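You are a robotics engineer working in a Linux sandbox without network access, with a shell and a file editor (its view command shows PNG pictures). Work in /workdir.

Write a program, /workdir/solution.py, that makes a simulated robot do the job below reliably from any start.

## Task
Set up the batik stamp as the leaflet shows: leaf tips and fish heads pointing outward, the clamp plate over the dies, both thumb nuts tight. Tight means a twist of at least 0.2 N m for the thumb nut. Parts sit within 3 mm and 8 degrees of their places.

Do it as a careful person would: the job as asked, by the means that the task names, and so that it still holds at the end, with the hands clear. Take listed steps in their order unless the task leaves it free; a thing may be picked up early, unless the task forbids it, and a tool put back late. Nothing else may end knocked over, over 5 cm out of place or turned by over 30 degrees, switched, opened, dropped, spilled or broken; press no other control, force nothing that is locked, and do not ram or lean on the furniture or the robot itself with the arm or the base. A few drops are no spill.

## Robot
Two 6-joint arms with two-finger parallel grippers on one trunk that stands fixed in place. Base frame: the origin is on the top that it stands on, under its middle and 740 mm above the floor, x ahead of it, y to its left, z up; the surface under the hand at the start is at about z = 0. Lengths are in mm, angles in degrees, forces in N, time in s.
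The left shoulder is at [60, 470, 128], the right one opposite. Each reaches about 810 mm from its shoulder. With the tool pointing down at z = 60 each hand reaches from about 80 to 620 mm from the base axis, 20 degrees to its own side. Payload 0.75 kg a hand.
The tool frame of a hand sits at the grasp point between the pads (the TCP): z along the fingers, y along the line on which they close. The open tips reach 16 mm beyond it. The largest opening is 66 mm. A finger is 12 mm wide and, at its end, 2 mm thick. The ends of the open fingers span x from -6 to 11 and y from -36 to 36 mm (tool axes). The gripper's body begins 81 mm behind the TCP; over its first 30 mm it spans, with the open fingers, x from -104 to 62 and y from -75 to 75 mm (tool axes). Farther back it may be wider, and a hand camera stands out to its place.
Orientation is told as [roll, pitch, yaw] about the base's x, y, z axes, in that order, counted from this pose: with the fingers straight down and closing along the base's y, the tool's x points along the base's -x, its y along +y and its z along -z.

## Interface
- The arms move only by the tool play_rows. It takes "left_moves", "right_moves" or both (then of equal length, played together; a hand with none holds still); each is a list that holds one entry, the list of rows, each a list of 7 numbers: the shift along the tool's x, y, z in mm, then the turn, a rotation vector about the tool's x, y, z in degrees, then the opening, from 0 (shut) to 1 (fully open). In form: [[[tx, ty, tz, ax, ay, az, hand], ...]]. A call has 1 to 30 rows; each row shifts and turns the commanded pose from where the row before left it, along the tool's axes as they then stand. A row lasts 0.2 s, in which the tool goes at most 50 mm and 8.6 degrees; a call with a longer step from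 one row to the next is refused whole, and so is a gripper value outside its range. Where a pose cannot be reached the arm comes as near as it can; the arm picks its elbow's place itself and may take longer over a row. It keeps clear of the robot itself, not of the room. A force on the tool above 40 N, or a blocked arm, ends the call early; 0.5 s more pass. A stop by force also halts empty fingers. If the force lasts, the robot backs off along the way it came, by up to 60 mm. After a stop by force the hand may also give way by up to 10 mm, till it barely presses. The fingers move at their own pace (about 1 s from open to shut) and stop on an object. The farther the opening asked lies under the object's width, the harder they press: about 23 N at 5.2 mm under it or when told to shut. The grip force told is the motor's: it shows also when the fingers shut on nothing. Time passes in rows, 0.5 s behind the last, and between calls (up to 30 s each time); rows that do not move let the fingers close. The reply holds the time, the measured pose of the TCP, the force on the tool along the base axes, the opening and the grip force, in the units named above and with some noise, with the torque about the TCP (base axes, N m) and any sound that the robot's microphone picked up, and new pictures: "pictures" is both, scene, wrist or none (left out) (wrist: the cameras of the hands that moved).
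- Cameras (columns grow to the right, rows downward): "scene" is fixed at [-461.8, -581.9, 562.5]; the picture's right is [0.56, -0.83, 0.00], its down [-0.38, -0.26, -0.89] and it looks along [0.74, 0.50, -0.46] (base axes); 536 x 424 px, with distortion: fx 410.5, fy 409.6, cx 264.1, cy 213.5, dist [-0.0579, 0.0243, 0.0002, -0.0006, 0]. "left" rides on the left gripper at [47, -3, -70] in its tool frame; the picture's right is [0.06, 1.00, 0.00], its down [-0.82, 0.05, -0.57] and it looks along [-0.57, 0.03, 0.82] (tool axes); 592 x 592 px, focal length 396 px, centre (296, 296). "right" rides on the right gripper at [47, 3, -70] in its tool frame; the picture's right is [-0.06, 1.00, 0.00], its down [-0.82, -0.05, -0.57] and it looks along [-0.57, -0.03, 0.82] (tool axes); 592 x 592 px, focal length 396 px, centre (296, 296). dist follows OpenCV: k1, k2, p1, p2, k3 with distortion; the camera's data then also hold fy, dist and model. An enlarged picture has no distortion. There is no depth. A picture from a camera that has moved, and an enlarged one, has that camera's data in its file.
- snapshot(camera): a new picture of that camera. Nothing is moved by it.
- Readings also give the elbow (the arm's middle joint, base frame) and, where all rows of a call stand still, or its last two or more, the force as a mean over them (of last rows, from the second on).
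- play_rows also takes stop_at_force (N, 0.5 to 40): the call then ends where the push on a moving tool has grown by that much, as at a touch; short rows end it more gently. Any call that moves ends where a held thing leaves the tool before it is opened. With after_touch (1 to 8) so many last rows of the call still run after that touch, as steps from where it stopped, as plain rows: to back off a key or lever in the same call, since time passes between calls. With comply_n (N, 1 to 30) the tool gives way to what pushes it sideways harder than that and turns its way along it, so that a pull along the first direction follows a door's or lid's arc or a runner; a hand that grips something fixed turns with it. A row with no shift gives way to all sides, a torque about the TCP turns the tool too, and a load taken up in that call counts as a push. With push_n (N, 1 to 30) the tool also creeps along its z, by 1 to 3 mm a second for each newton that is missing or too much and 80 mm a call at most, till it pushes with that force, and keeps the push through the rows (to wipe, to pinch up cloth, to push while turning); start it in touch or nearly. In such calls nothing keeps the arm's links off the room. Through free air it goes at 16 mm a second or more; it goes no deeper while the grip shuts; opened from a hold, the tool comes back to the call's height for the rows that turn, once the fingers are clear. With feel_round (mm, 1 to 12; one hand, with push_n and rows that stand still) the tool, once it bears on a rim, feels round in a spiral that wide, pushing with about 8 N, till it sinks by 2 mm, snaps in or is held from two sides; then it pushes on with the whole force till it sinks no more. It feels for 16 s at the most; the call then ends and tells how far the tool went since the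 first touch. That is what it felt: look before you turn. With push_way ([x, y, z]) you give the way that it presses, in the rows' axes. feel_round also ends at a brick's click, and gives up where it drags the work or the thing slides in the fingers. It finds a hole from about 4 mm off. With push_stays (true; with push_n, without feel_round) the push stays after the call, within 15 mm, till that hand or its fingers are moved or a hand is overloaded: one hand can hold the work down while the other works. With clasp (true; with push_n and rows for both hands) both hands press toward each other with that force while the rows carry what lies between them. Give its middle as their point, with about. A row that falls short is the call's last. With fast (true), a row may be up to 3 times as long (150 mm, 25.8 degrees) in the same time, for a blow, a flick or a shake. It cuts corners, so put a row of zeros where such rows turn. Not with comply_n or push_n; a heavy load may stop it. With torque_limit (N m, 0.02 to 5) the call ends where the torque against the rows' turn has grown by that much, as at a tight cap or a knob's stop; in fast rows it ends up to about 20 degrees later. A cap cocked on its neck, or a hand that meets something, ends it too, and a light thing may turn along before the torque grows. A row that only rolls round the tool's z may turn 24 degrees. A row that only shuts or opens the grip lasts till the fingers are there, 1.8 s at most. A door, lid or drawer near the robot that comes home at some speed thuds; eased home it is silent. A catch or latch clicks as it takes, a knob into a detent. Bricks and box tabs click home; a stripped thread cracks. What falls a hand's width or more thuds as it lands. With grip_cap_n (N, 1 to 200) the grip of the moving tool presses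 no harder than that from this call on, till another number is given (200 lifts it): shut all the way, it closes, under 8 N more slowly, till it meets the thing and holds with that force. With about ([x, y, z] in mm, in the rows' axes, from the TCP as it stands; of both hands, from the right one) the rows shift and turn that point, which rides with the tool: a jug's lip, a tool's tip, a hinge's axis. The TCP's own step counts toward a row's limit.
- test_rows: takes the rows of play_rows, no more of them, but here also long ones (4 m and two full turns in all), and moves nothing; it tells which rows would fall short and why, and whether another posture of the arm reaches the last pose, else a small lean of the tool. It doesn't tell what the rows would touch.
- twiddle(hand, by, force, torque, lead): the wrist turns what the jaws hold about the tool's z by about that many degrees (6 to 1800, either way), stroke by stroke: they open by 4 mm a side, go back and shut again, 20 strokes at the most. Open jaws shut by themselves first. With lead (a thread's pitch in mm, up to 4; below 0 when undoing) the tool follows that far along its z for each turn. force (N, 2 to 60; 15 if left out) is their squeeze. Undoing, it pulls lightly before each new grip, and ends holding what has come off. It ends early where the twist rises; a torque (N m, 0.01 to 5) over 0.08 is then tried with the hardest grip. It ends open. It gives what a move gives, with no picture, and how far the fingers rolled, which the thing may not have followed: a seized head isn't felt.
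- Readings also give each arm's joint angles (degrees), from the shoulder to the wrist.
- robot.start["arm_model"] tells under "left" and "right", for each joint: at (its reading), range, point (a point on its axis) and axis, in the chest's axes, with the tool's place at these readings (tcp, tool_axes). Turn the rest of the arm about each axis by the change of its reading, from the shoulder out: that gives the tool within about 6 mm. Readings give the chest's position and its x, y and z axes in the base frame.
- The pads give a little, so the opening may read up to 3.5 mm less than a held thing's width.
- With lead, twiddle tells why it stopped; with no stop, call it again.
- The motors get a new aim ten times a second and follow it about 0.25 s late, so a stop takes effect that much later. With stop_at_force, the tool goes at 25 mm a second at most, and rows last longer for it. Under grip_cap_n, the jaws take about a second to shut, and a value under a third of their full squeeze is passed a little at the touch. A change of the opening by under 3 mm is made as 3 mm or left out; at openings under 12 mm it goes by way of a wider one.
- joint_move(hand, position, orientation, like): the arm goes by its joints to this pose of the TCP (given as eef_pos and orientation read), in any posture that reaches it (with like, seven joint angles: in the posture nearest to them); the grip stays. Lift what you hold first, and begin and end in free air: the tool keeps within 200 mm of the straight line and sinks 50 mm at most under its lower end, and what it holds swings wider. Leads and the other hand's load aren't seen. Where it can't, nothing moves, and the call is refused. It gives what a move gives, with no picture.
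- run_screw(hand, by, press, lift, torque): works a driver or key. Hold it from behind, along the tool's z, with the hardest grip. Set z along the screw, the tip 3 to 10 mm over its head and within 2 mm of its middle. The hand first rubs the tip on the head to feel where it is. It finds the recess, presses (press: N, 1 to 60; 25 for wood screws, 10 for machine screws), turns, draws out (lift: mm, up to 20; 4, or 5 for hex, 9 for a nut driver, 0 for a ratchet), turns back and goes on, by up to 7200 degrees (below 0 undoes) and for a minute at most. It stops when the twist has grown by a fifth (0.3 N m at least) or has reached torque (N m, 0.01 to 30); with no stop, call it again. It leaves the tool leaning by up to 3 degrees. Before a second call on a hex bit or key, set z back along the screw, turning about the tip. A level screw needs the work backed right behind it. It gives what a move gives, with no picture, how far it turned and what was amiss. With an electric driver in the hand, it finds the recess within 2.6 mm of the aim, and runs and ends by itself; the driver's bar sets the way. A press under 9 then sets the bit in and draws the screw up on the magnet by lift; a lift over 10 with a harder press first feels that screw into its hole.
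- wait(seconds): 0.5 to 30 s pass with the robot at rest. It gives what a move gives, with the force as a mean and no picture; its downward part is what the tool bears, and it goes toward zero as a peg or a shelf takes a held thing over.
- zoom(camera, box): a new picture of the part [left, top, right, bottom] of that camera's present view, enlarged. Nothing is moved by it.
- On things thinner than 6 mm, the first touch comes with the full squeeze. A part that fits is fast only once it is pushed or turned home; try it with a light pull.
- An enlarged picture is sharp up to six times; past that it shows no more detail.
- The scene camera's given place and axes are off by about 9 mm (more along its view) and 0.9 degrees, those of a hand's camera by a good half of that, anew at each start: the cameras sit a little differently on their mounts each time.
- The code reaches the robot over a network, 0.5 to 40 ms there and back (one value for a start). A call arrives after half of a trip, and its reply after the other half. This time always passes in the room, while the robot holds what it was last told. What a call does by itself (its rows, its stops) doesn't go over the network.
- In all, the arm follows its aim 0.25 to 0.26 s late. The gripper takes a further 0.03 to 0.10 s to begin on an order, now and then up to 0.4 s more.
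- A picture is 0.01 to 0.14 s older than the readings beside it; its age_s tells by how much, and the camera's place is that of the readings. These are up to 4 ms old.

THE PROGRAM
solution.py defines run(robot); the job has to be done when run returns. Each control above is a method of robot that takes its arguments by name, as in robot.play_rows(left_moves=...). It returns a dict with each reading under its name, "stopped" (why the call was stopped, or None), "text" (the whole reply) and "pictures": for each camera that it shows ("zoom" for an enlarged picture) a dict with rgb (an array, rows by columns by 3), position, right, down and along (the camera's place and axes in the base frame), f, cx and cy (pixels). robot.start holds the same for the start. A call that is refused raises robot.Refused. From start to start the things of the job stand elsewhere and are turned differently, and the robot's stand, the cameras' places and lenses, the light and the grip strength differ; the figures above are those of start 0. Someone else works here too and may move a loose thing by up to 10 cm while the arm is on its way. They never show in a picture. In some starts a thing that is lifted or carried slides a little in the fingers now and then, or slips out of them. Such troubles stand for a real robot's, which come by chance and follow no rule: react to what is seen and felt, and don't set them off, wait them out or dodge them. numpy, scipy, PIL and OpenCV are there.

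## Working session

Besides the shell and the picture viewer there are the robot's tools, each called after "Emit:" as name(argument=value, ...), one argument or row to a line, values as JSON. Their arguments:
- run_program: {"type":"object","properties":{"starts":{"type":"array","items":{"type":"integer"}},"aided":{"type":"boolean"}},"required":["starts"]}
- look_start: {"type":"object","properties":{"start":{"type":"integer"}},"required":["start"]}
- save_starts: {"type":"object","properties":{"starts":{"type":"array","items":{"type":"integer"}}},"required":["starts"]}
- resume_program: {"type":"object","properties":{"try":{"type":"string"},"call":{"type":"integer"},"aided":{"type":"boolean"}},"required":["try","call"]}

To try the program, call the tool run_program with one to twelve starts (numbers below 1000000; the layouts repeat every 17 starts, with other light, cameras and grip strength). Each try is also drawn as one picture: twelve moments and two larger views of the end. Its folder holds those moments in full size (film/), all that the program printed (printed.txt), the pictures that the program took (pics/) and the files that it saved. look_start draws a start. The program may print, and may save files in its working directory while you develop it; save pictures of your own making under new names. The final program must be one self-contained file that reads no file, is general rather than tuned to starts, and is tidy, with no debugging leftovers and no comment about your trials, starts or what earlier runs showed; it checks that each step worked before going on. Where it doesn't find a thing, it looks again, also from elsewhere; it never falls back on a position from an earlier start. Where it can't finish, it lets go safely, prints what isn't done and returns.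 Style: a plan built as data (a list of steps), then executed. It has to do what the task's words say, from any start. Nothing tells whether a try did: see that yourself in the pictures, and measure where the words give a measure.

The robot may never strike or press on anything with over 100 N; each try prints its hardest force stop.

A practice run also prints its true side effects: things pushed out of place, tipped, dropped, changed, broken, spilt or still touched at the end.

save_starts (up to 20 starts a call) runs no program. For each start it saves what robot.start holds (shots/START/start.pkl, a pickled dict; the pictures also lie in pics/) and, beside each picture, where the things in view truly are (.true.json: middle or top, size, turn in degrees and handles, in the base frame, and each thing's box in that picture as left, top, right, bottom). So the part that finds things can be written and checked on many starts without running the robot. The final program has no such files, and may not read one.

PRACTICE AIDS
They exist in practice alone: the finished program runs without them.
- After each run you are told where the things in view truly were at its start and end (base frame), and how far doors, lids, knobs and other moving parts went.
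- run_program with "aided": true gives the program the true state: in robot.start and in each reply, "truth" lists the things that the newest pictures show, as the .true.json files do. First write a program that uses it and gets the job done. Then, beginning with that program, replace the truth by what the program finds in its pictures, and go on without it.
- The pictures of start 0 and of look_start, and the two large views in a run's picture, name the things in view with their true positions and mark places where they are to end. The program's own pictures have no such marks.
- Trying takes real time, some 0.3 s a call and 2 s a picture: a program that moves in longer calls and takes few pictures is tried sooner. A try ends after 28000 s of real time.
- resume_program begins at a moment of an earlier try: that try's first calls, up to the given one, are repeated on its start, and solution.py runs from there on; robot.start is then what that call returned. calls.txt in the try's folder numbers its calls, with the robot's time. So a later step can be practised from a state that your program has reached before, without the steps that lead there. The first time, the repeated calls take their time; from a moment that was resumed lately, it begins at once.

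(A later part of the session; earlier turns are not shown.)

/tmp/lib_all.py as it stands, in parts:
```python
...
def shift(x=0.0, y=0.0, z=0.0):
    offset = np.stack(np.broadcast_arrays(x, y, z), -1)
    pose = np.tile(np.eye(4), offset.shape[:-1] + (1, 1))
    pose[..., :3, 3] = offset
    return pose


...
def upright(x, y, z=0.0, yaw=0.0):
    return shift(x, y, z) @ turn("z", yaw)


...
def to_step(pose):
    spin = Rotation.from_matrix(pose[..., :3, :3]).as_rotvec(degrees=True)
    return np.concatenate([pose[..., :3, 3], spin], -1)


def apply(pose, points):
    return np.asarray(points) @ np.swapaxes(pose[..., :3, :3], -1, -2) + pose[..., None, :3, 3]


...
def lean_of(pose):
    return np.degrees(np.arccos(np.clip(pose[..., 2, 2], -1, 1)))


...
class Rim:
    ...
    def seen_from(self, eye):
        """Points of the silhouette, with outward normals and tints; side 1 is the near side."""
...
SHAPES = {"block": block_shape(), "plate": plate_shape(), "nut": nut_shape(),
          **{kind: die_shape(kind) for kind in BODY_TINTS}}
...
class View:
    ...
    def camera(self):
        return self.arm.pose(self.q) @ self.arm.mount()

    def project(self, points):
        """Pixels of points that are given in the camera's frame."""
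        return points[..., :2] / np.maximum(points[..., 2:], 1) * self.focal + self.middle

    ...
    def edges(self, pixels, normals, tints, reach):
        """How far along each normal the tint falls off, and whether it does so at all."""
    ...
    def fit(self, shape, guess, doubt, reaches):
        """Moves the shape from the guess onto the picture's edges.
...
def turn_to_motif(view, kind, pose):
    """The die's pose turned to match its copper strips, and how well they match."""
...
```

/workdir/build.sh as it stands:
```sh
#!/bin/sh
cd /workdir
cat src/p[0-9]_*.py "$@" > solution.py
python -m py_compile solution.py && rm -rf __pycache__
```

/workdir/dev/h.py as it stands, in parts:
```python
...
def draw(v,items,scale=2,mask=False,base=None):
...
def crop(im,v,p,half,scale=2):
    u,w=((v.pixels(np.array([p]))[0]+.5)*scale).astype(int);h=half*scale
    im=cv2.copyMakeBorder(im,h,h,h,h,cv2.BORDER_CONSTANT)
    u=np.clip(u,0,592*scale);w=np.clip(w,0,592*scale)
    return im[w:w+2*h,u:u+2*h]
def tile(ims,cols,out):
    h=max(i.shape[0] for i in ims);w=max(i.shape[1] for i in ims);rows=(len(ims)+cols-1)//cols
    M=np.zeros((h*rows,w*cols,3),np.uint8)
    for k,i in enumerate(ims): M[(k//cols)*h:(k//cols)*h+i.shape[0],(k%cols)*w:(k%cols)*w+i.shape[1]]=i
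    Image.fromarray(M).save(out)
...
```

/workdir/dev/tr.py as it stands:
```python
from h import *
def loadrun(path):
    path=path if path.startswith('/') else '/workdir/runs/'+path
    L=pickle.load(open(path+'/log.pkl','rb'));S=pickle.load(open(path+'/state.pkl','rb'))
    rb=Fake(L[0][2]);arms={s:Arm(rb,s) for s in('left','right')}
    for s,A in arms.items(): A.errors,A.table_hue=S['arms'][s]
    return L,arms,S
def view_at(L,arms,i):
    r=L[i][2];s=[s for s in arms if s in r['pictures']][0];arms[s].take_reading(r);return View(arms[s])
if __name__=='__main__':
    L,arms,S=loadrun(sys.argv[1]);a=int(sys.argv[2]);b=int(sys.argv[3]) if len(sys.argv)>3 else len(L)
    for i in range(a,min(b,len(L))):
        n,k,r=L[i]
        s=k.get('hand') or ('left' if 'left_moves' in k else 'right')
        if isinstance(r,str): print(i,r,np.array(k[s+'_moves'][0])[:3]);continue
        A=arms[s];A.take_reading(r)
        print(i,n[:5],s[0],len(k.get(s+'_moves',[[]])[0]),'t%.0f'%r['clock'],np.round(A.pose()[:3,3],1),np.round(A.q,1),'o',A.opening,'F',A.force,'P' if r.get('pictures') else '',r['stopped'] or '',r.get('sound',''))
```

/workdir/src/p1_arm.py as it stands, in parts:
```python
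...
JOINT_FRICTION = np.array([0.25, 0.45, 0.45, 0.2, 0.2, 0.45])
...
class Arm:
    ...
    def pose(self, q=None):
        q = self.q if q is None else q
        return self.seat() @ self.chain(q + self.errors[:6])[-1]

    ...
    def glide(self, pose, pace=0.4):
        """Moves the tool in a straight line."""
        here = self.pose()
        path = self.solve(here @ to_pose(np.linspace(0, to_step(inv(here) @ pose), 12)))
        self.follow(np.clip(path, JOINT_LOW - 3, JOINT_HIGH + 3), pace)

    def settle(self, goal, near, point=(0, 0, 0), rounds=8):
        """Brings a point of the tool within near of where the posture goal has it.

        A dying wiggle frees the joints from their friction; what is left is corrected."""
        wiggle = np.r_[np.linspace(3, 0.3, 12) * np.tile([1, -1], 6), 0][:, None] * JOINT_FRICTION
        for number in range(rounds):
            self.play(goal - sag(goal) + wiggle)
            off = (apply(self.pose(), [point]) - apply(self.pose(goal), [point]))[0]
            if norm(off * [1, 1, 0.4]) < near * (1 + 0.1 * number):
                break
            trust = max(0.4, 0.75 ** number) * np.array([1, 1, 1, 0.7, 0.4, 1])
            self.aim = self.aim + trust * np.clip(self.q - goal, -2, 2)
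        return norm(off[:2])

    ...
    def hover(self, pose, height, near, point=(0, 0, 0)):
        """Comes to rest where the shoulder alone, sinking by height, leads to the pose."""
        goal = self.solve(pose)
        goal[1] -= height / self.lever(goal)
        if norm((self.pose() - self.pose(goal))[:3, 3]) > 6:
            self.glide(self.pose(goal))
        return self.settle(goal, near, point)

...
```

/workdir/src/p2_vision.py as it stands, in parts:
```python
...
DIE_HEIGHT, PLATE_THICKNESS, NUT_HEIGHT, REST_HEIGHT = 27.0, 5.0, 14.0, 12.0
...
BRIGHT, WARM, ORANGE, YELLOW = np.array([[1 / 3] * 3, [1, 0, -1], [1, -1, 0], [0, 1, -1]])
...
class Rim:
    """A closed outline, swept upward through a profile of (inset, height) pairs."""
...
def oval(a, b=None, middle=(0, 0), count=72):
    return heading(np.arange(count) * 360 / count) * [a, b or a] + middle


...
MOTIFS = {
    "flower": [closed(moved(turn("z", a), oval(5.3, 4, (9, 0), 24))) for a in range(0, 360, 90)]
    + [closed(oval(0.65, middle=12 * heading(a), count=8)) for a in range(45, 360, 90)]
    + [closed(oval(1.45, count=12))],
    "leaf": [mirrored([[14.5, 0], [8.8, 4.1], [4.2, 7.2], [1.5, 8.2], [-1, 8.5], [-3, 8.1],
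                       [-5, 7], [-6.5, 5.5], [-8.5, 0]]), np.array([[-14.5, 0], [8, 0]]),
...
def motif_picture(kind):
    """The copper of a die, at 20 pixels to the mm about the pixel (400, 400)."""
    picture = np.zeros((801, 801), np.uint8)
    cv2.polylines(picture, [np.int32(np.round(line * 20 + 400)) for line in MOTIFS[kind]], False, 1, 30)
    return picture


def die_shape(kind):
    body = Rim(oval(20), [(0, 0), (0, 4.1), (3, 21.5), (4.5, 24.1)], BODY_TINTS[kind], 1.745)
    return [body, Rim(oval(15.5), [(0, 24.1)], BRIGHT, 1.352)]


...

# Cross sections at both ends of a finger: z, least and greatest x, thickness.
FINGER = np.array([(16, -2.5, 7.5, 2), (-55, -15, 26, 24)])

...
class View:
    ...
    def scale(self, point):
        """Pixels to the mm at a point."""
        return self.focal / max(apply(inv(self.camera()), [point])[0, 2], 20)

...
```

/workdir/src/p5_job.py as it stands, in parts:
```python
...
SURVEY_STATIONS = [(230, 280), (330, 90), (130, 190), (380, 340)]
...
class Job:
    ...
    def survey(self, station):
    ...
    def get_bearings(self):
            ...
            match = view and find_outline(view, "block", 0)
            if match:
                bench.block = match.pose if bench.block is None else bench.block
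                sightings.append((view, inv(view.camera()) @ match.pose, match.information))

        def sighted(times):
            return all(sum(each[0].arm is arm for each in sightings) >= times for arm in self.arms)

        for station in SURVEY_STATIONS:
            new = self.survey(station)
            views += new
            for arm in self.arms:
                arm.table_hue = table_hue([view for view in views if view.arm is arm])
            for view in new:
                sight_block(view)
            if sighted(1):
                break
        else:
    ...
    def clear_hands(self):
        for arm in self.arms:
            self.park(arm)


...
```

```bash
cd /workdir && cat src/t_ctrl.py; cat runs/011_start3/printed.txt | head -60
```

```text
def camera_pose(p):
    T=shift(*p['position']);T[:3,:3]=Rotation.from_matrix(np.transpose([p['right'],p['down'],p['along']])).as_matrix();return T
def sync(A,q):
    T=A.chain(q)[-1];o=Rotation.from_matrix((T@FINGERS_DOWN)[:3,:3]).as_euler('xyz',degrees=True)
    A.call('joint_move',hand=A.side,position=T[:3,3].tolist(),orientation=o.tolist());A.aim=q.copy()
def sag(q):
    a,b=np.sin(np.radians(q[1])),np.sin(np.radians(q[1]+q[2]))
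    return np.array([0,.7*a+.75*b,.9*b,0,0,0])
def probe(robot):
    A=Arm(robot,'right');L=Arm(robot,'left')
    sync(L,L.q);sync(A,A.q)
    L.follow(np.linspace(L.q,L.solve(upright(300,420,280)@FINGERS_DOWN),30))
    rng=np.random.default_rng(1)
    H=JOINT_FRICTION
    for n in range(28):
        x,y,yaw=rng.uniform(190,300),rng.uniform(-170,10),rng.uniform(-40,150)
        g=A.solve(upright(x,y,135,yaw)@FINGERS_DOWN);mode=n%4
        A.play(np.linspace(A.aim,g-sag(g),int(max(abs(g-A.aim).max()/5,4))+2)[1:])
        def rep(k):
            print('S',mode,k,*np.round(A.q-g,3),*np.round(A.aim-g,3),*np.round(A.pose()[:3,3]-A.pose(g)[:3,3],2),*np.round(g,1))
        rep(0);c=g-sag(g)
        for k in range(1,6):
            if mode==0: sw=np.repeat([(-1)**i*(1-i/7) for i in range(7)],2)*2.0
            if mode==1: sw=np.array([(-1)**i*(1-i/14) for i in range(14)])*3.0
            if mode==2: sw=np.array([(-1)**i*1. for i in range(12)]+[.5,-.25])*1.2
            if mode<3:
                if k>1: c=c+(g-A.q)*(1,1,.6,.5,.4,.4)[k]*np.array([1,1,1,.7,.4,1])
                A.play(c+np.r_[sw,0][:,None]*H)
            else:
                e=g-A.q;c=c+.3*e
                kick=np.clip(e/(.3*H),-1,1)*H*.9
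                A.play(np.array([c+kick*.6,c+kick,c+kick,c+kick,c]))
            rep(k)
        d=np.array([0,1.2,0,0,0,0]);A.play(np.linspace(A.aim,A.aim+d,5)[1:]);g=g+np.array([0,A.q[1]-g[1],0,0,0,0]);rep(9)
run=logged(probe)
S 0 0 -0.234 0.75 -0.641 0.0 -0.109 -0.444 0.0 -1.223 -0.898 0.0 0.0 0.0 3.0 1.92 -3.3 68.4 42.7 50.8 -0.0 86.5 81.0
S 0 1 0.043 -0.104 -0.282 -0.12 -0.139 0.039 0.0 -1.223 -0.898 0.0 0.0 0.0 0.6 1.42 2.4 68.4 42.7 50.8 -0.0 86.5 81.0
S 0 2 -0.006 0.167 -0.263 0.0 0.096 -0.116 -0.026 -1.161 -0.729 0.05 0.033 -0.024 0.3 0.62 -0.1 68.4 42.7 50.8 -0.0 86.5 81.0
S 0 3 0.062 0.149 -0.061 0.068 0.125 0.048 -0.023 -1.244 -0.598 0.05 0.014 0.034 -0.8 0.12 -1.0 68.4 42.7 50.8 -0.0 86.5 81.0
S 0 4 -0.218 -0.027 0.007 -0.032 0.217 -0.126 -0.048 -1.304 -0.573 0.031 -0.006 0.015 1.6 -1.48 0.2 68.4 42.7 50.8 -0.0 86.5 81.0
S 0 5 0.066 0.065 0.368 -0.0 -0.433 0.056 0.039 -1.293 -0.576 0.04 -0.041 0.065 -0.5 0.32 -2.5 68.4 42.7 50.8 -0.0 86.5 81.0
S 0 9 0.055 0.0 0.353 -0.0 -0.427 0.046 0.039 -0.167 -0.576 0.04 -0.041 0.065 -0.4 0.31 -1.84 68.4 42.7 50.8 -0.0 86.5 81.0
S 1 0 0.227 0.686 -0.751 -0.098 0.093 0.481 0.0 -1.038 -0.877 0.0 0.0 0.0 0.65 3.47 -1.3 56.7 26.0 77.1 -0.0 76.9 16.2
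S 1 1 0.06 0.071 -0.221 0.07 0.026 0.077 0.0 -1.038 -0.877 0.0 0.0 0.0 -0.05 1.17 0.6 56.7 26.0 77.1 -0.0 76.9 16.2
S 1 2 -0.042 -0.013 0.137 0.042 -0.344 -0.12 -0.036 -1.08 -0.744 -0.029 -0.006 -0.046 0.45 0.37 -0.6 56.7 26.0 77.1 -0.0 76.9 16.2
S 1 3 -0.045 -0.077 -0.103 -0.156 0.016 0.022 -0.015 -1.074 -0.812 -0.044 0.063 0.014 0.95 -0.13 1.1 56.7 26.0 77.1 -0.0 76.9 16.2
S 1 4 -0.058 -0.075 -0.146 0.07 0.096 0.058 0.003 -1.043 -0.771 -0.0 0.06 0.005 0.35 0.17 1.3 56.7 26.0 77.1 -0.0 76.9 16.2
S 1 5 0.009 -0.157 -0.084 -0.029 0.145 -0.052 0.026 -1.013 -0.713 -0.02 0.045 -0.018 -0.05 -0.13 1.6 56.7 26.0 77.1 -0.0 76.9 16.2
S 1 9 0.059 0.0 -0.008 -0.0 -0.199 -0.009 0.026 -0.02 -0.713 -0.02 0.045 -0.018 0.04 0.85 0.04 56.7 26.3 77.1 -0.0 76.9 16.2
S 2 0 -0.29 -0.71 0.249 -0.051 -0.145 0.244 0.0 -1.056 -0.879 0.0 0.0 0.0 1.65 -1.86 4.1 59.4 27.5 74.9 0.0 77.6 -5.0
S 2 1 -0.093 -0.531 -0.033 -0.047 -0.042 -0.059 0.0 -1.056 -0.879 0.0 0.0 0.0 0.85 -0.26 4.2 59.4 27.5 74.9 0.0 77.6 -5.0
S 2 2 -0.015 -0.211 -0.076 0.055 -0.31 -0.104 0.056 -0.737 -0.859 0.02 0.01 0.036 0.65 1.24 2.0 59.4 27.5 74.9 0.0 77.6 -5.0
S 2 3 0.053 -0.26 0.151 -0.075 -0.198 -0.007 0.063 -0.632 -0.821 0.001 0.072 0.088 -0.15 0.04 1.2 59.4 27.5 74.9 0.0 77.6 -5.0
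S 2 4 0.087 -0.182 0.016 -0.076 -0.142 0.126 0.042 -0.528 -0.881 0.022 0.104 0.091 -0.15 0.54 1.3 59.4 27.5 74.9 0.0 77.6 -5.0
S 2 5 0.095 -0.179 0.148 0.12 -0.16 0.092 0.007 -0.455 -0.888 0.043 0.126 0.04 -1.05 0.44 0.6 59.4 27.5 74.9 0.0 77.6 -5.0
S 2 9 0.056 0.0 0.096 0.151 -0.037 0.047 0.007 0.189 -0.888 0.043 0.126 0.04 -0.97 0.2 -0.49 59.4 28.1 74.9 0.0 77.6 -5.0
S 3 0 0.116 -1.002 0.163 -0.111 0.248 -0.218 0.0 -1.105 -0.886 0.0 0.0 0.0 -1.03 -1.53 7.1 73.0 31.6 68.6 -0.0 79.7 10.8
S 3 1 0.081 -0.298 -0.317 0.16 0.379 0.4 -0.035 -0.805 -0.935 0.033 -0.075 0.065 -1.13 0.37 4.0 73.0 31.6 68.6 -0.0 79.7 10.8
S 3 2 0.092 -0.244 0.124 -0.019 0.022 -0.057 -0.059 -0.715 -0.84 -0.015 -0.188 -0.055 -0.83 -0.43 1.3 73.0 31.6 68.6 -0.0 79.7 10.8
S 3 3 0.117 -0.238 -0.02 0.003 -0.252 0.163 -0.087 -0.642 -0.877 -0.009 -0.195 -0.038 -0.63 1.17 2.0 73.0 31.6 68.6 -0.0 79.7 10.8
S 3 4 0.067 -0.144 -0.127 -0.0 0.271 0.115 -0.122 -0.571 -0.871 -0.01 -0.119 -0.087 -0.63 -0.23 1.8 73.0 31.6 68.6 -0.0 79.7 10.8
S 3 5 0.062 -0.114 0.079 0.042 -0.279 0.101 -0.142 -0.528 -0.833 -0.01 -0.2 -0.121 -0.43 0.77 0.5 73.0 31.6 68.6 -0.0 79.7 10.8
S 3 9 0.101 0.0 0.133 -0.142 -0.33 0.175 -0.142 0.143 -0.833 -0.01 -0.2 -0.121 -0.14 0.62 -0.69 73.0 32.2 68.6 -0.0 79.7 10.8
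S 0 0 0.473 -0.85 -0.002 0.012 0.352 -0.022 0.0 -1.144 -0.89 0.0 0.0 0.0 -4.17 0.08 7.0 69.4 35.0 63.4 -0.0 81.6 51.8
S 0 1 0.217 -0.309 -0.087 0.01 -0.104 0.222 0.0 -1.144 -0.89 0.0 0.0 0.0 -1.47 1.28 3.0 69.4 35.0 63.4 -0.0 81.6 51.8
S 0 2 0.085 -0.144 -0.021 -0.159 0.042 0.115 -0.13 -0.959 -0.838 -0.004 0.025 -0.133 -0.17 -0.02 1.3 69.4 35.0 63.4 -0.0 81.6 51.8
S 0 3 0.085 0.003 -0.14 0.034 0.418 0.087 -0.173 -0.886 -0.828 0.051 0.017 -0.191 -1.07 -0.52 0.7 69.4 35.0 63.4 -0.0 81.6 51.8
S 0 4 0.053 -0.211 0.085 -0.079 0.064 0.072 -0.207 -0.888 -0.772 0.042 -0.05 -0.225 -0.37 -0.52 1.3 69.4 35.0 63.4 -0.0 81.6 51.8
S 0 5 0.076 0.154 -0.207 0.079 0.114 0.072 -0.228 -0.803 -0.806 0.064 -0.06 -0.254 -0.67 0.78 -0.2 69.4 35.0 63.4 -0.0 81.6 51.8
S 0 9 0.075 0.0 -0.311 -0.046 0.02 -0.012 -0.228 -0.113 -0.806 0.064 -0.06 -0.254 0.01 1.34 1.6 69.4 35.5 63.4 -0.0 81.6 51.8
S 1 0 0.492 0.427 -0.812 -0.044 0.295 0.596 0.0 -0.909 -0.861 0.0 0.0 0.0 -1.18 4.17 1.3 61.0 15.9 91.0 -0.0 73.1 24.4
S 1 1 0.198 -0.384 -0.142 0.016 0.079 0.284 0.0 -0.909 -0.861 0.0 0.0 0.0 -0.98 0.97 3.2 61.0 15.9 91.0 -0.0 73.1 24.4
S 1 2 0.231 -0.28 0.062 -0.086 0.036 0.048 -0.119 -0.679 -0.776 -0.007 -0.019 -0.17 -1.28 0.17 1.5 61.0 15.9 91.0 -0.0 73.1 24.4
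S 1 3 0.041 -0.067 -0.113 -0.044 0.089 0.245 -0.234 -0.539 -0.807 0.024 -0.026 -0.194 0.02 0.27 1.0 61.0 15.9 91.0 -0.0 73.1 24.4
S 1 4 0.034 0.018 -0.043 -0.242 0.24 0.095 -0.251 -0.512 -0.761 0.036 -0.04 -0.292 0.22 -0.83 0.1 61.0 15.9 91.0 -0.0 73.1 24.4
S 1 5 -0.01 -0.022 -0.131 0.0 0.153 -0.119 -0.264 -0.52 -0.744 0.104 -0.079 -0.33 0.12 0.07 0.8 61.0 15.9 91.0 -0.0 73.1 24.4
S 1 9 0.081 0.0 -0.117 -0.009 -0.028 -0.025 -0.264 0.313 -0.744 0.104 -0.079 -0.33 -0.1 0.84 0.58 61.0 16.3 91.0 -0.0 73.1 24.4
S 2 0 -0.052 -0.963 0.37 0.024 -0.127 0.712 0.0 -0.929 -0.863 0.0 0.0 0.0 -0.38 -1.52 4.5 66.3 17.4 89.0 0.0 73.5 -36.3
S 2 1 0.237 -0.764 -0.168 -0.238 0.396 0.372 0.0 -0.929 -0.863 0.0 0.0 0.0 -0.98 -0.32 5.9 66.3 17.4 89.0 0.0 73.5 -36.3
S 2 2 0.211 -0.334 0.042 -0.107 0.094 0.21 -0.142 -0.47 -0.762 0.1 -0.095 -0.223 -1.18 -0.12 2.0 66.3 17.4 89.0 0.0 73.5 -36.3
S 2 3 0.234 -0.076 -0.059 -0.146 0.157 0.244 -0.248 -0.303 -0.783 0.137 -0.114 -0.328 -1.08 0.18 0.8 66.3 17.4 89.0 0.0 73.5 -36.3
S 2 4 0.174 -0.036 0.087 -0.061 0.03 0.16 -0.341 -0.273 -0.759 0.178 -0.139 -0.426 -1.08 -0.12 -0.2 66.3 17.4 89.0 0.0 73.5 -36.3
S 2 5 0.055 -0.076 0.141 0.123 -0.226 0.089 -0.411 -0.259 -0.794 0.195 -0.144 -0.49 -0.68 0.38 -0.2 66.3 17.4 89.0 0.0 73.5 -36.3
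S 2 9 0.126 0.0 0.103 -0.016 -0.373 0.2 -0.411 0.31 -0.794 0.195 -0.144 -0.49 -0.4 1.03 -0.52 66.3 18.1 89.0 0.0 73.5 -36.3
S 3 0 0.043 -1.18 0.67 0.007 -0.412 0.983 0.0 -1.022 -0.874 0.0 0.0 0.0 -1.04 -1.63 5.2 67.4 24.8 78.9 0.0 76.3 -78.9
S 3 1 0.056 -0.447 0.034 0.003 -0.097 -0.104 -0.013 -0.668 -1.075 -0.002 0.124 -0.295 -0.34 0.27 3.1 67.4 24.8 78.9 0.0 76.3 -78.9
S 3 2 0.054 -0.244 0.056 -0.121 0.11 0.322 -0.03 -0.534 -1.085 -0.003 0.153 -0.264 -0.24 -0.63 1.5 67.4 24.8 78.9 0.0 76.3 -78.9
S 3 3 0.108 -0.207 0.004 -0.08 -0.189 0.167 -0.046 -0.461 -1.102 0.033 0.12 -0.36 -0.24 0.77 1.5 67.4 24.8 78.9 0.0 76.3 -78.9
S 3 4 0.067 -0.214 0.013 0.019 0.299 -0.298 -0.078 -0.399 -1.103 0.057 0.177 -0.41 -0.94 -0.83 1.5 67.4 24.8 78.9 0.0 76.3 -78.9
S 3 5 0.133 -0.093 -0.004 -0.121 0.018 0.102 -0.098 -0.335 -1.107 0.052 0.087 -0.321 -0.54 0.17 0.7 67.4 24.8 78.9 0.0 76.3 -78.9
S 3 9 0.138 0.0 -0.007 -0.223 -0.12 0.134 -0.098 0.287 -1.107 0.052 0.087 -0.321 -0.06 0.52 0.04 67.4 25.3 78.9 0.0 76.3 -78.9
S 0 0 0.501 -1.396 0.885 -0.283 -0.197 0.064 0.0 -1.187 -0.895 0.0 0.0 0.0 -4.38 -1.16 7.3 61.3 39.0 56.9 0.0 84.1 -1.5
S 0 1 0.143 -0.847 0.584 -0.189 -0.241 0.196 0.0 -1.187 -0.895 0.0 0.0 0.0 -1.28 -1.16 4.2 61.3 39.0 56.9 0.0 84.1 -1.5
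S 0 2 0.164 -0.371 0.206 -0.297 -0.042 0.328 -0.086 -0.679 -1.246 0.079 0.058 -0.118 -0.68 -0.46 2.1 61.3 39.0 56.9 0.0 84.1 -1.5
S 0 3 0.021 0.003 0.225 0.098 -0.126 -0.056 -0.168 -0.493 -1.349 0.183 0.066 -0.282 -0.68 -0.16 -1.2 61.3 39.0 56.9 0.0 84.1 -1.5
```

```bash
cd /workdir && python - <<'EOF'
s=open('src/p1_arm.py').read()
s=s.replace('''        wiggle = np.r_[np.linspace(3, 0.3, 12) * np.tile([1, -1], 6), 0][:, None] * JOINT_FRICTION
''','''        wiggle = np.outer(np.r_[np.linspace(2.6, 0.3, 10) * np.tile([1, -1], 5), 0],
                          JOINT_FRICTION * [1, -1, 1, 1, 1, 1])
''')
s=s.replace('''        if norm((self.pose() - self.pose(goal))[:3, 3]) > 6:
            self.glide(self.pose(goal))
''','''        if norm((self.pose() - self.pose(goal))[:3, 3]) > 10:
            self.glide(shift(z=4) @ self.pose(goal))
''')
open('src/p1_arm.py','w').write(s)
s=open('src/p5_job.py').read()
s=s.replace('''        for station in SURVEY_STATIONS:
            new = self.survey(station)''','''        self.clear_hands()
        for station in SURVEY_STATIONS:
            new = self.survey(station)''')
open('src/p5_job.py','w').write(s)
EOF
./build.sh src/tail_dev.py
```

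```text
(no output)
```

Emit:
run_program(
  starts=[21],
  aided=true,
)

```text
start 21: the program ran to its end; ended at 213 s after 101 calls; force stops 0; side effects: batik stamp leaf is still touched; picture: runs/015_start21/film.png
truly, at the start (base frame, mm): flower die middle [399.0, 55.0, 14.0], turned -43.0 degrees; leaf die middle [364.0, 169.0, 14.0], turned 39.0 degrees; fish die middle [452.0, -42.0, 14.0], turned -37.0 degrees; leaf die middle [114.0, -185.0, 14.0], turned 141.0 degrees; fish die middle [531.0, 237.0, 14.0], turned 149.0 degrees; fish die middle [96.0, 240.0, 14.0], turned -179.0 degrees; clamp plate middle [377.0, -396.0, 15.0], turned -80.0 degrees; thumb nut middle [50.0, -220.0, 7.0], turned -6.0 degrees; thumb nut middle [228.0, -278.0, 7.0], turned -55.0 degrees; stamp block middle [275.0, -100.0, 45.0], turned -90.0 degrees; star die middle [300.0, 236.0, 14.0], turned -80.0 degrees; star die middle [302.0, 94.0, 14.0], turned -50.0 degrees; leaflet middle [625.0, -115.0, 133.0], turned -95.0 degrees; plate rest middle [377.0, -396.0, 6.0], turned -80.0 degrees
truly, at the end (base frame, mm): flower die middle [274.0, -100.0, 80.0], turned 0.0 degrees; leaf die middle [364.0, 169.0, 14.0], turned 39.0 degrees; fish die middle [452.0, -42.0, 14.0], turned -37.0 degrees; leaf die middle [114.0, -185.0, 14.0], turned 141.0 degrees; fish die middle [531.0, 237.0, 14.0], turned 149.0 degrees; leaf die middle [203.0, 352.0, 49.0], turned -36.0 degrees; fish die middle [96.0, 240.0, 14.0], turned -179.0 degrees; clamp plate middle [377.0, -396.0, 15.0], turned -80.0 degrees; thumb nut middle [50.0, -220.0, 7.0], turned -6.0 degrees; thumb nut middle [228.0, -278.0, 7.0], turned -55.0 degrees; star die middle [300.0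, 236.0, 14.0], turned -80.0 degrees; star die middle [302.0, 94.0, 14.0], turned -50.0 degrees; plate rest middle [377.0, -396.0, 6.0], turned -80.0 degrees; stamp block middle [274.0, -100.0, 45.0], turned -90.0 degrees
obot))
    ~~~~^^^^^^^^^^^^
  File "solution.py", line 1175, in run
    step(job, *arguments)
    ~~~~^^^^^^^^^^^^^^^^^
  File "solution.py", line 1118, in fit_die
    arm, goal = self.fetch(kind, TILTS)
                ~~~~~~~~~~^^^^^^^^^^^^^
  File "solution.py", line 1105, in fetch
    self.grasp(part, move)
    ~~~~~~~~~~^^^^^^^^^^^^
  File "solution.py", line 1061, in grasp
    self.check_hold(arm)
    ~~~~~~~~~~~~~~~^^^^^
  File "solution.py", line 1078, in check_hold
    raise Trouble(f"the {held.kind} is not seen in the fingers")
<run_path>.Trouble: the leaf is not seen in the fingers

calls 102 cpu 16
```

```bash
cd /workdir; cat runs/015_start21/notes.txt | cut -c1-600
```

```text
0 STEP get the bearings
61 STEP flower die
72 hold flower 32.70 [ 1.62 -0.8  -0.29 -0.35  0.14 -1.  ] [ 6.25  0.81 22.81]
74 hold flower 32.70 [-0.61  0.42  1.53 -1.25 -0.37 -0.25] [ 6.26  0.35 21.18]
80 hover 0.54
81 hold flower 32.70 [ 0.31 -0.54 -1.27  1.19  0.47  0.  ] [ 6.1   0.49 22.58]
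87 hover 0.30
88 hold flower 32.70 [ 0.06 -0.41 -0.2   0.1  -0.01  0.25] [ 5.78  0.43 22.91]
90 sunk 0.57 [-0.59  0.4   0.57  0.94  0.13  0.29] [-4.4 13.4 -0.5]
93 die flower [-0.84  0.48  0.25 -0.28 -0.21  0.25]
93 STEP leaf die
101 Traceback (most recent call last):
  File "solution.py", line 1206, in run
    _run(Spy(robot))
    ~~~~^^^^^^^^^^^^
  File "solution.py", line 1175, in run
    step(job, *arguments)
    ~~~~^^^^^^^^^^^^^^^^^
  File "solution.py", line 1118, in fit_die
    arm, goal = self.fetch(kind, TILTS)
                ~~~~~~~~~~^^^^^^^^^^^^^
  File "solution.py", line 1105, in fetch
    self.grasp(part, move)
    ~~~~~~~~~~^^^^^^^^^^^^
  File "solution.py", line 1061, in grasp
    self.check_hold(arm)
    ~~~~~~~~~~~~~~~^^^^^
  File "solution.py", line 1078, in check_hold
    raise Trouble(f"the {held.kind} is not seen in the fingers")
<run_path>.Trouble: the leaf is not seen in the fingers
```

```bash
cd /workdir/dev && cat >> tr.py <<'EOF'
def draw_edges(v,shape,pose,scale=2,reach=2,mask=True):
    im=draw(v,[],scale,mask)
    place=inv(v.camera())@pose
    rows=np.vstack([r.seen_from(inv(place)[:3,3]) for r in shape])
    px=v.project(apply(place,rows[:,:3]));tg=np.cross(rows[:,3:6],[0,0,1])
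    n=(v.project(apply(place,rows[:,:3]+.1*tg))-px)[:,::-1]*[1,-1];n/=norm(n,axis=1,keepdims=True)+1e-9
    off,ok=v.edges(px,n,rows[:,6:],reach)
    for p,o,k in zip(px,off,ok):
        if abs(p).max()<3000: cv2.circle(im,tuple(np.int32(np.round((p+.5)*scale-.5))),2,(0,255,0) if k and abs(o)<1.2 else (255,255,0) if k else (255,0,0),-1)
    return im
EOF
cat > v1.py <<'EOF'
from tr import *
L,arms,S=loadrun('015_start21');ims=[]
for i,kind in((72,'flower'),(88,'flower'),(101,'leaf')):
    v=view_at(L,arms,i);A=v.arm
    T=A.pose();p=apply(T,[(2.5,0,10)])[0];g=upright(p[0],p[1],p[2]-14)
    m=v.fit(SHAPES[kind],g,[4,4,4,4,4,.01],[16,9,5,2,2]);print(m.found,m.share,to_step(inv(g)@m.pose),np.sqrt(np.diag(inv(m.information+np.eye(6)*1e-3))))
    ims.append(crop(draw_edges(v,SHAPES[kind],m.pose,3),v,p,110,3))
tile(ims,3,'/tmp/m.png')
EOF
python v1.py
```

```text
58 0.5321100917431193 [-0.22 -1.57 -0.7   1.39  0.83 -0.  ] [0.06 0.13 0.11 0.2  0.17 8.82]
53 0.48623853211009177 [ 1.13 -1.8  -0.61  0.69 -0.11  0.  ] [0.1  0.13 0.11 0.19 0.21 7.74]
52 0.47706422018348627 [-0.63 -1.15 -6.28  1.48 -3.12 -0.  ] [ 0.12  0.13  0.28  0.38  0.2  19.85]
```

View /tmp/m.png

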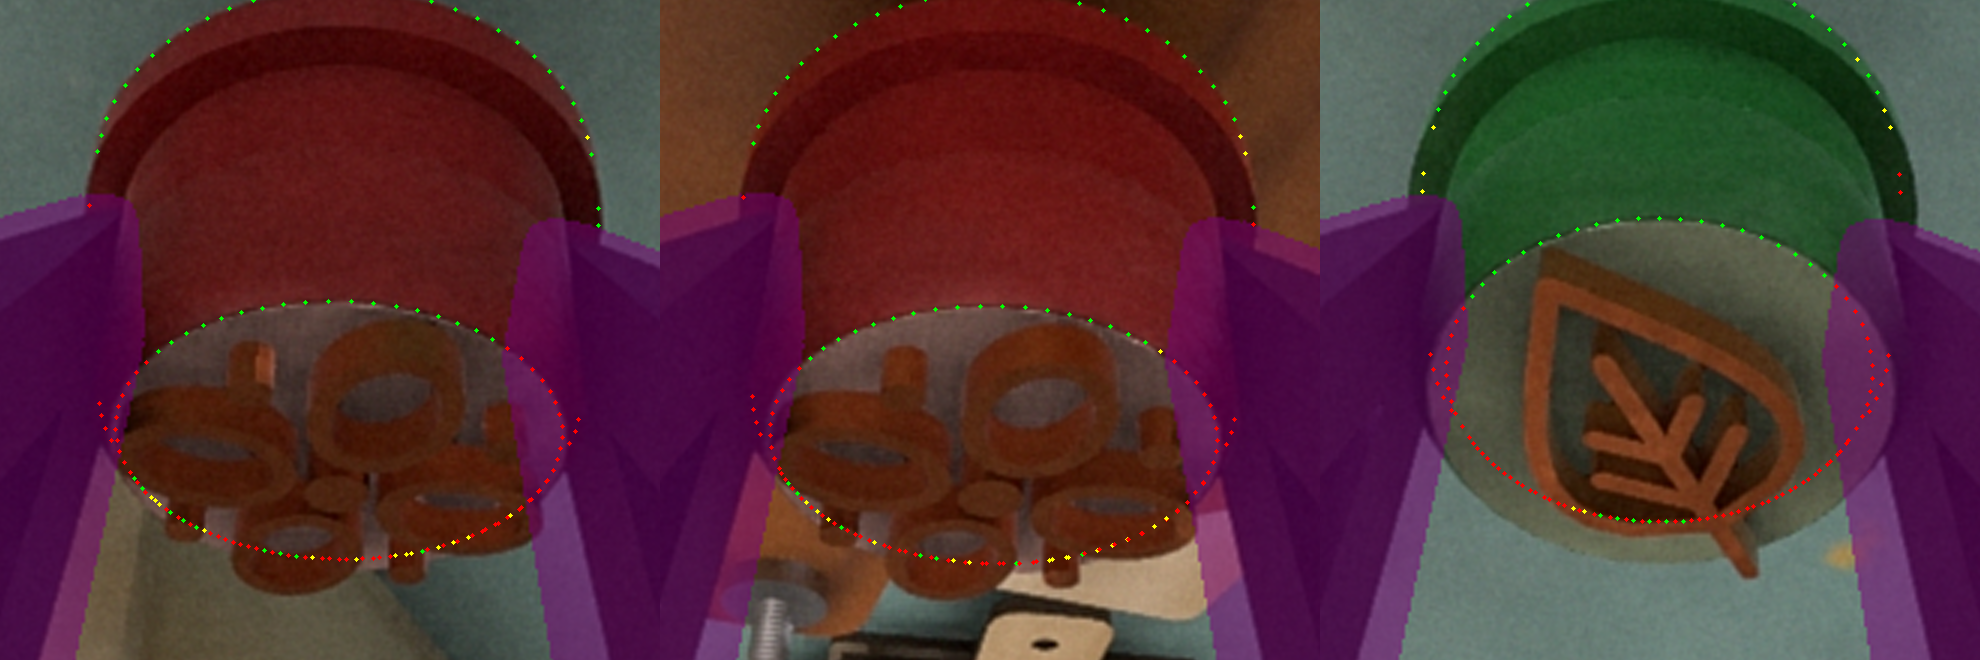

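```bash
cd /workdir && python - <<'EOF'
s=open('src/p2_vision.py').read()
s=s.replace('''    return [body, Rim(oval(15.5), [(0, 24.1)], BRIGHT, 1.352)]
''','''    return [body, Rim(oval(15.5), [(0, 24.1)], BRIGHT - 0.5 * body.tint, 1.352, side=1)]


def motif_shape(kind):
    outlines = cv2.findContours(motif_picture(kind), cv2.RETR_EXTERNAL, cv2.CHAIN_APPROX_NONE)[0]
    return [Rim((outline[::-18, 0] - 400) / 20, [(0, 24.1), (0, DIE_HEIGHT)], WARM, 1.2)
            for outline in outlines]
''')
s=s.replace('''
# Cross sections at both''','''MOTIF_SHAPES = {kind: motif_shape(kind) for kind in MOTIFS}

# Cross sections at both''')
open('src/p2_vision.py','w').write(s)
EOF
cd dev; cat > v1.py <<'EOF'
from tr import *
L,arms,S=loadrun('015_start21');ims=[]
for i,kind in((72,'flower'),(88,'flower'),(101,'leaf'),(93,'flower'),(95,'leaf'),(64,'flower')):
    if not L[i][2].get('pictures'): print(i,'none');continue
    v=view_at(L,arms,i);A=v.arm
    T=A.pose();p=apply(T,[(2.5,0,10)])[0];g=upright(p[0],p[1],p[2]-14)
    if A.opening>40: g=upright(p[0],p[1],66 if i==93 else 0);p=g[:3,3]+[0,0,14]
    sc=v.scale(p);rs=np.int32(np.ceil(np.r_[np.array([4,2.2,1.1])*sc,2,2]))
    m=v.fit(SHAPES[kind],g,[4,4,1,1,1,.01],rs)
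    P,score=turn_to_motif(v,kind,m.pose);print(score)
    sh=SHAPES[kind]+MOTIF_SHAPES[kind]
    m=v.fit(sh,P,[4,4,4,4,4,4],rs[1:])
    print(m.found,m.share,to_step(inv(P)@m.pose),np.sqrt(np.diag(inv(m.information+np.eye(6)*1e-3))),m.pose[:3,3],lean_of(m.pose))
    ims.append(crop(draw_edges(v,sh,m.pose,3),v,p,110,3))
tile(ims,3,'/tmp/m.png')
EOF
python v1.py; python tr.py 015_start21 61 | cut -c1-150
```

```text
0.3650128
131 0.6150234741784038 [ 0.01 -0.07 -0.3   0.58  0.11  0.12] [0.05 0.06 0.05 0.1  0.11 0.15] [394.77  56.49  27.45] 1.4175226996565842
0.40794566
128 0.5925925925925926 [-0.05  0.19  0.27  0.28 -0.22  0.24] [0.05 0.06 0.05 0.11 0.11 0.15] [272.83 -99.12  84.51] 0.6233379100442847
0.69544744
110 0.7913669064748201 [ 0.15 -0.06  0.56  0.2   0.18  0.35] [0.05 0.05 0.08 0.12 0.1  0.18] [200.06 354.23  35.81] 0.17633430793789093
0.58245087
194 0.782258064516129 [ 0.02 -0.07 -0.29  0.26  0.06  0.04] [0.05 0.06 0.11 0.11 0.11 0.13] [271.52 -98.07  66.34] 0.2271441935236153
0.77843285
131 0.803680981595092 [ 0.01  0.01 -0.05 -0.   -0.11  0.13] [0.06 0.05 0.16 0.13 0.13 0.23] [200.16 354.33   0.36] 0.28818664672071453
0.63050973
218 0.8755020080321285 [-0.01 -0.   -0.02  0.19  0.09  0.  ] [0.05 0.06 0.09 0.11 0.11 0.14] [396.11  56.46  -0.13] 0.3230571943146232
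61 play_ r 1 t126 [ 249.4 -133.5  180.1] [ 61.9   5.1  97.7  -3.2  56.6 139.9] o 65.9 F [3.2 8.2 1.9] P  
62 play_ r 13 t134 [ 279.1 -420.3  291. ] [ 14.7 -13.1  90.6  -3.1 101.5  14.8] o 65.9 F [-1.3  0.5 -4.9]   
63 play_ l 18 t139 [397.2  57.9  71.6] [-43.5  45.6  60.5 -21.4  67.1  82.3] o 65.9 F [-7.9  8.3  1.1]   
64 play_ l 1 t139 [397.5  57.5  71.5] [-43.5  45.7  60.5 -21.4  67.1  82.3] o 65.9 F [-8.4  8.9  0.1] P  
65 play_ l 5 t141 [397.8  54.2  39.7] [-43.5  48.1  62.7 -22.9  62.4  85.4] o 50.0 F [ 1.  -2.3  3.1]   
66 play_ l 11 t144 [399.2  57.   35.8] [-43.1  48.2  63.2 -23.2  61.9  85.4] o 50.0 F [-2.5  1.9  1. ]   
67 play_ l 11 t147 [398.3  55.8  34.1] [-43.4  48.5  63.1 -22.8  61.8  85. ] o 50.0 F [-1.6  1.6  0.6]   
68 play_ l 5 t148 [396.1  56.7  24.9] [-43.3  49.5  63.  -23.1  62.1  85.2] o 50.0 F [-5.6  4.8  2.3]   
69 play_ l 1 t149 [395.2  57.4  22. ] [-43.3  49.8  63.  -23.1  62.3  85.1] o 50.0 F [-7.9  8.1  0.8]   
70 play_ l 1 t151 [397.1  57.   23.1] [-43.2  49.8  62.9 -23.2  62.1  85.2] o 32.7 F [-0.7  2.   2.7]   
71 play_ l 6 t152 [395.4  58.4  50.6] [-43.2  48.1  60.3 -22.4  67.3  83. ] o 32.7 F [-0.7  0.6 -5. ]   
72 play_ l 1 t153 [395.5  58.3  50.9] [-43.2  48.1  60.3 -22.4  67.2  83.1] o 32.7 F [ 0.  -0.5 -5.1] P  
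73 play_ l 14 t157 [269.4 -96.2 133.9] [-69.   50.6  40.   -2.5  68.2   6.5] o 32.7 F [-5.3 14.8 -2.5]   
74 play_ l 1 t157 [269.7 -97.  133.6] [-69.   50.8  39.8  -2.4  68.2   6.4] o 32.7 F [-5.1 15.3 -3.1] P  
75 play_ l 4 t159 [ 271.1 -100.9  114.9] [-69.   52.3  40.5  -2.5  66.1   6.5] o 32.7 F [ 0.9 -2.4  4.2]   
76 play_ l 11 t162 [272.5 -98.9 106.8] [-68.9  52.7  41.1  -2.2  65.9   6.4] o 32.7 F [-1.6  6.7 -1.4]   
77 play_ l 11 t164 [271.8 -96.9 102.7] [-68.8  52.7  41.9  -2.5  65.7   6.8] o 32.7 F [ 1.4 -3.3 -0.3]   
78 play_ l 11 t167 [271.7 -97.5 103.7] [-68.9  52.6  41.8  -2.4  65.6   6.6] o 32.7 F [ 2.5 -6.5  0.7]   
79 play_ l 11 t170 [271.5 -97.5 106.3] [-68.9  52.5  41.7  -2.4  65.8   6.5] o 32.7 F [-2.   4.3 -1.6]   
80 play_ l 11 t173 [271.9 -98.7 105.9] [-68.9  52.5  41.8  -2.4  65.2   6.6] o 32.7 F [ 3.2 -7.5  0.5]   
81 play_ l 1 t173 [271.9 -98.6 105.9] [-68.9  52.5  41.9  -2.4  65.2   6.6] o 32.7 F [ 2.9 -7.6  0.7] P  
82 play_ l 11 t176 [272.5 -96.8 103.3] [-68.8  51.4  44.4  -2.2  62.9   6.6] o 32.7 F [  6.2 -13.4   0.9]   
83 play_ l 11 t179 [271.1 -97.7 111.8] [-68.9  50.8  44.1  -2.3  63.3   6.7] o 32.7 F [ 1.5 -0.9 -2. ]   
84 play_ l 11 t182 [271.7 -95.5 108.4] [-68.8  50.7  44.7  -2.4  63.1   6.8] o 32.7 F [-4.  10.4 -3.8]   
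85 play_ l 11 t184 [272.4 -98.  110.8] [-68.8  51.1  43.7  -2.3  63.4   6.7] o 32.7 F [-0.5  3.2 -1.6]   
86 play_ l 11 t187 [270.5 -96.5 106.6] [-68.9  51.1  44.4  -2.4  63.2   6.7] o 32.7 F [ 1.9 -4.2  0. ]   
87 play_ l 11 t190 [271.6 -97.  107.9] [-68.9  51.   44.4  -2.2  63.    6.5] o 32.7 F [ 1.5 -4.6 -0.2]   
88 play_ l 1 t191 [271.5 -96.9 107.9] [-68.9  51.   44.4  -2.2  63.    6.5] o 32.7 F [ 1.4 -4.9  0.3] P  
89 play_ l 8 t193 [270.8 -96.5  94.5] [-68.9  52.2  44.5  -2.4  62.9   6.5] o 32.7 F [-3.4  9.5  0.2]   
90 play_ l 2 t194 [270.7 -96.5  90.1] [-69.   52.6  44.5  -2.1  62.9   6.5] o 32.7 F [-4.4 13.4 -0.5]   
91 play_ l 1 t196 [270.4 -96.   89.8] [-68.9  52.6  44.4  -2.2  63.1   6.5] o 41.6 F [-1.   4.9 -1.4]   
92 play_ l 7 t198 [269.6 -95.2 133.6] [-69.   52.5  36.3  -2.4  72.2   6.6] o 41.6 F [-2.4  7.7 -5.5]   
93 play_ l 1 t199 [270.6 -98.  133.8] [-69.   52.6  36.2  -2.3  71.4   6.6] o 65.6 F [  6.6 -15.8   3.2] P  
94 play_ l 17 t203 [201.3 353.6  71. ] [-30.9 -10.1 132.8 -10.1  61.5 129.8] o 65.6 F [ 4.2 -3.8  0.2]   
95 play_ l 1 t204 [200.9 353.9  70.8] [-30.9 -10.1 132.9 -10.1  61.5 129.8] o 65.6 F [ 3.6 -4.2  0.8] P  
96 play_ l 5 t206 [203.8 351.5  37.9] [-30.7  -6.2 137.4 -11.6  50.6 132.7] o 49.7 F [0.  0.3 3.4]   
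97 play_ l 11 t209 [203.9 350.7  34.3] [-30.8  -5.4 137.7 -11.8  49.4 133.1] o 49.7 F [ 2.  -1.2 -1.6]   
98 play_ l 4 t210 [198.6 353.2  24.5] [-30.8  -2.4 137.8 -12.1  49.5 133.5] o 49.7 F [-2.2  1.1  0.5]   
99 play_ l 1 t211 [198.5 353.2  24.5] [-30.8  -2.4 137.7 -12.   49.6 133.4] o 32.7 F [-2.2  0.   0.5]   
100 play_ l 5 t212 [197.9 354.3  59.5] [-30.7  -8.8 134.5 -10.9  58.9 131.5] o 32.7 F [-0.9  0.  -4.8]   
101 play_ l 1 t213 [198.2 354.2  59.8] [-30.7  -8.8 134.5 -10.8  59.  131.5] o 32.7 F [-0.8 -1.1 -4.1] P  
```

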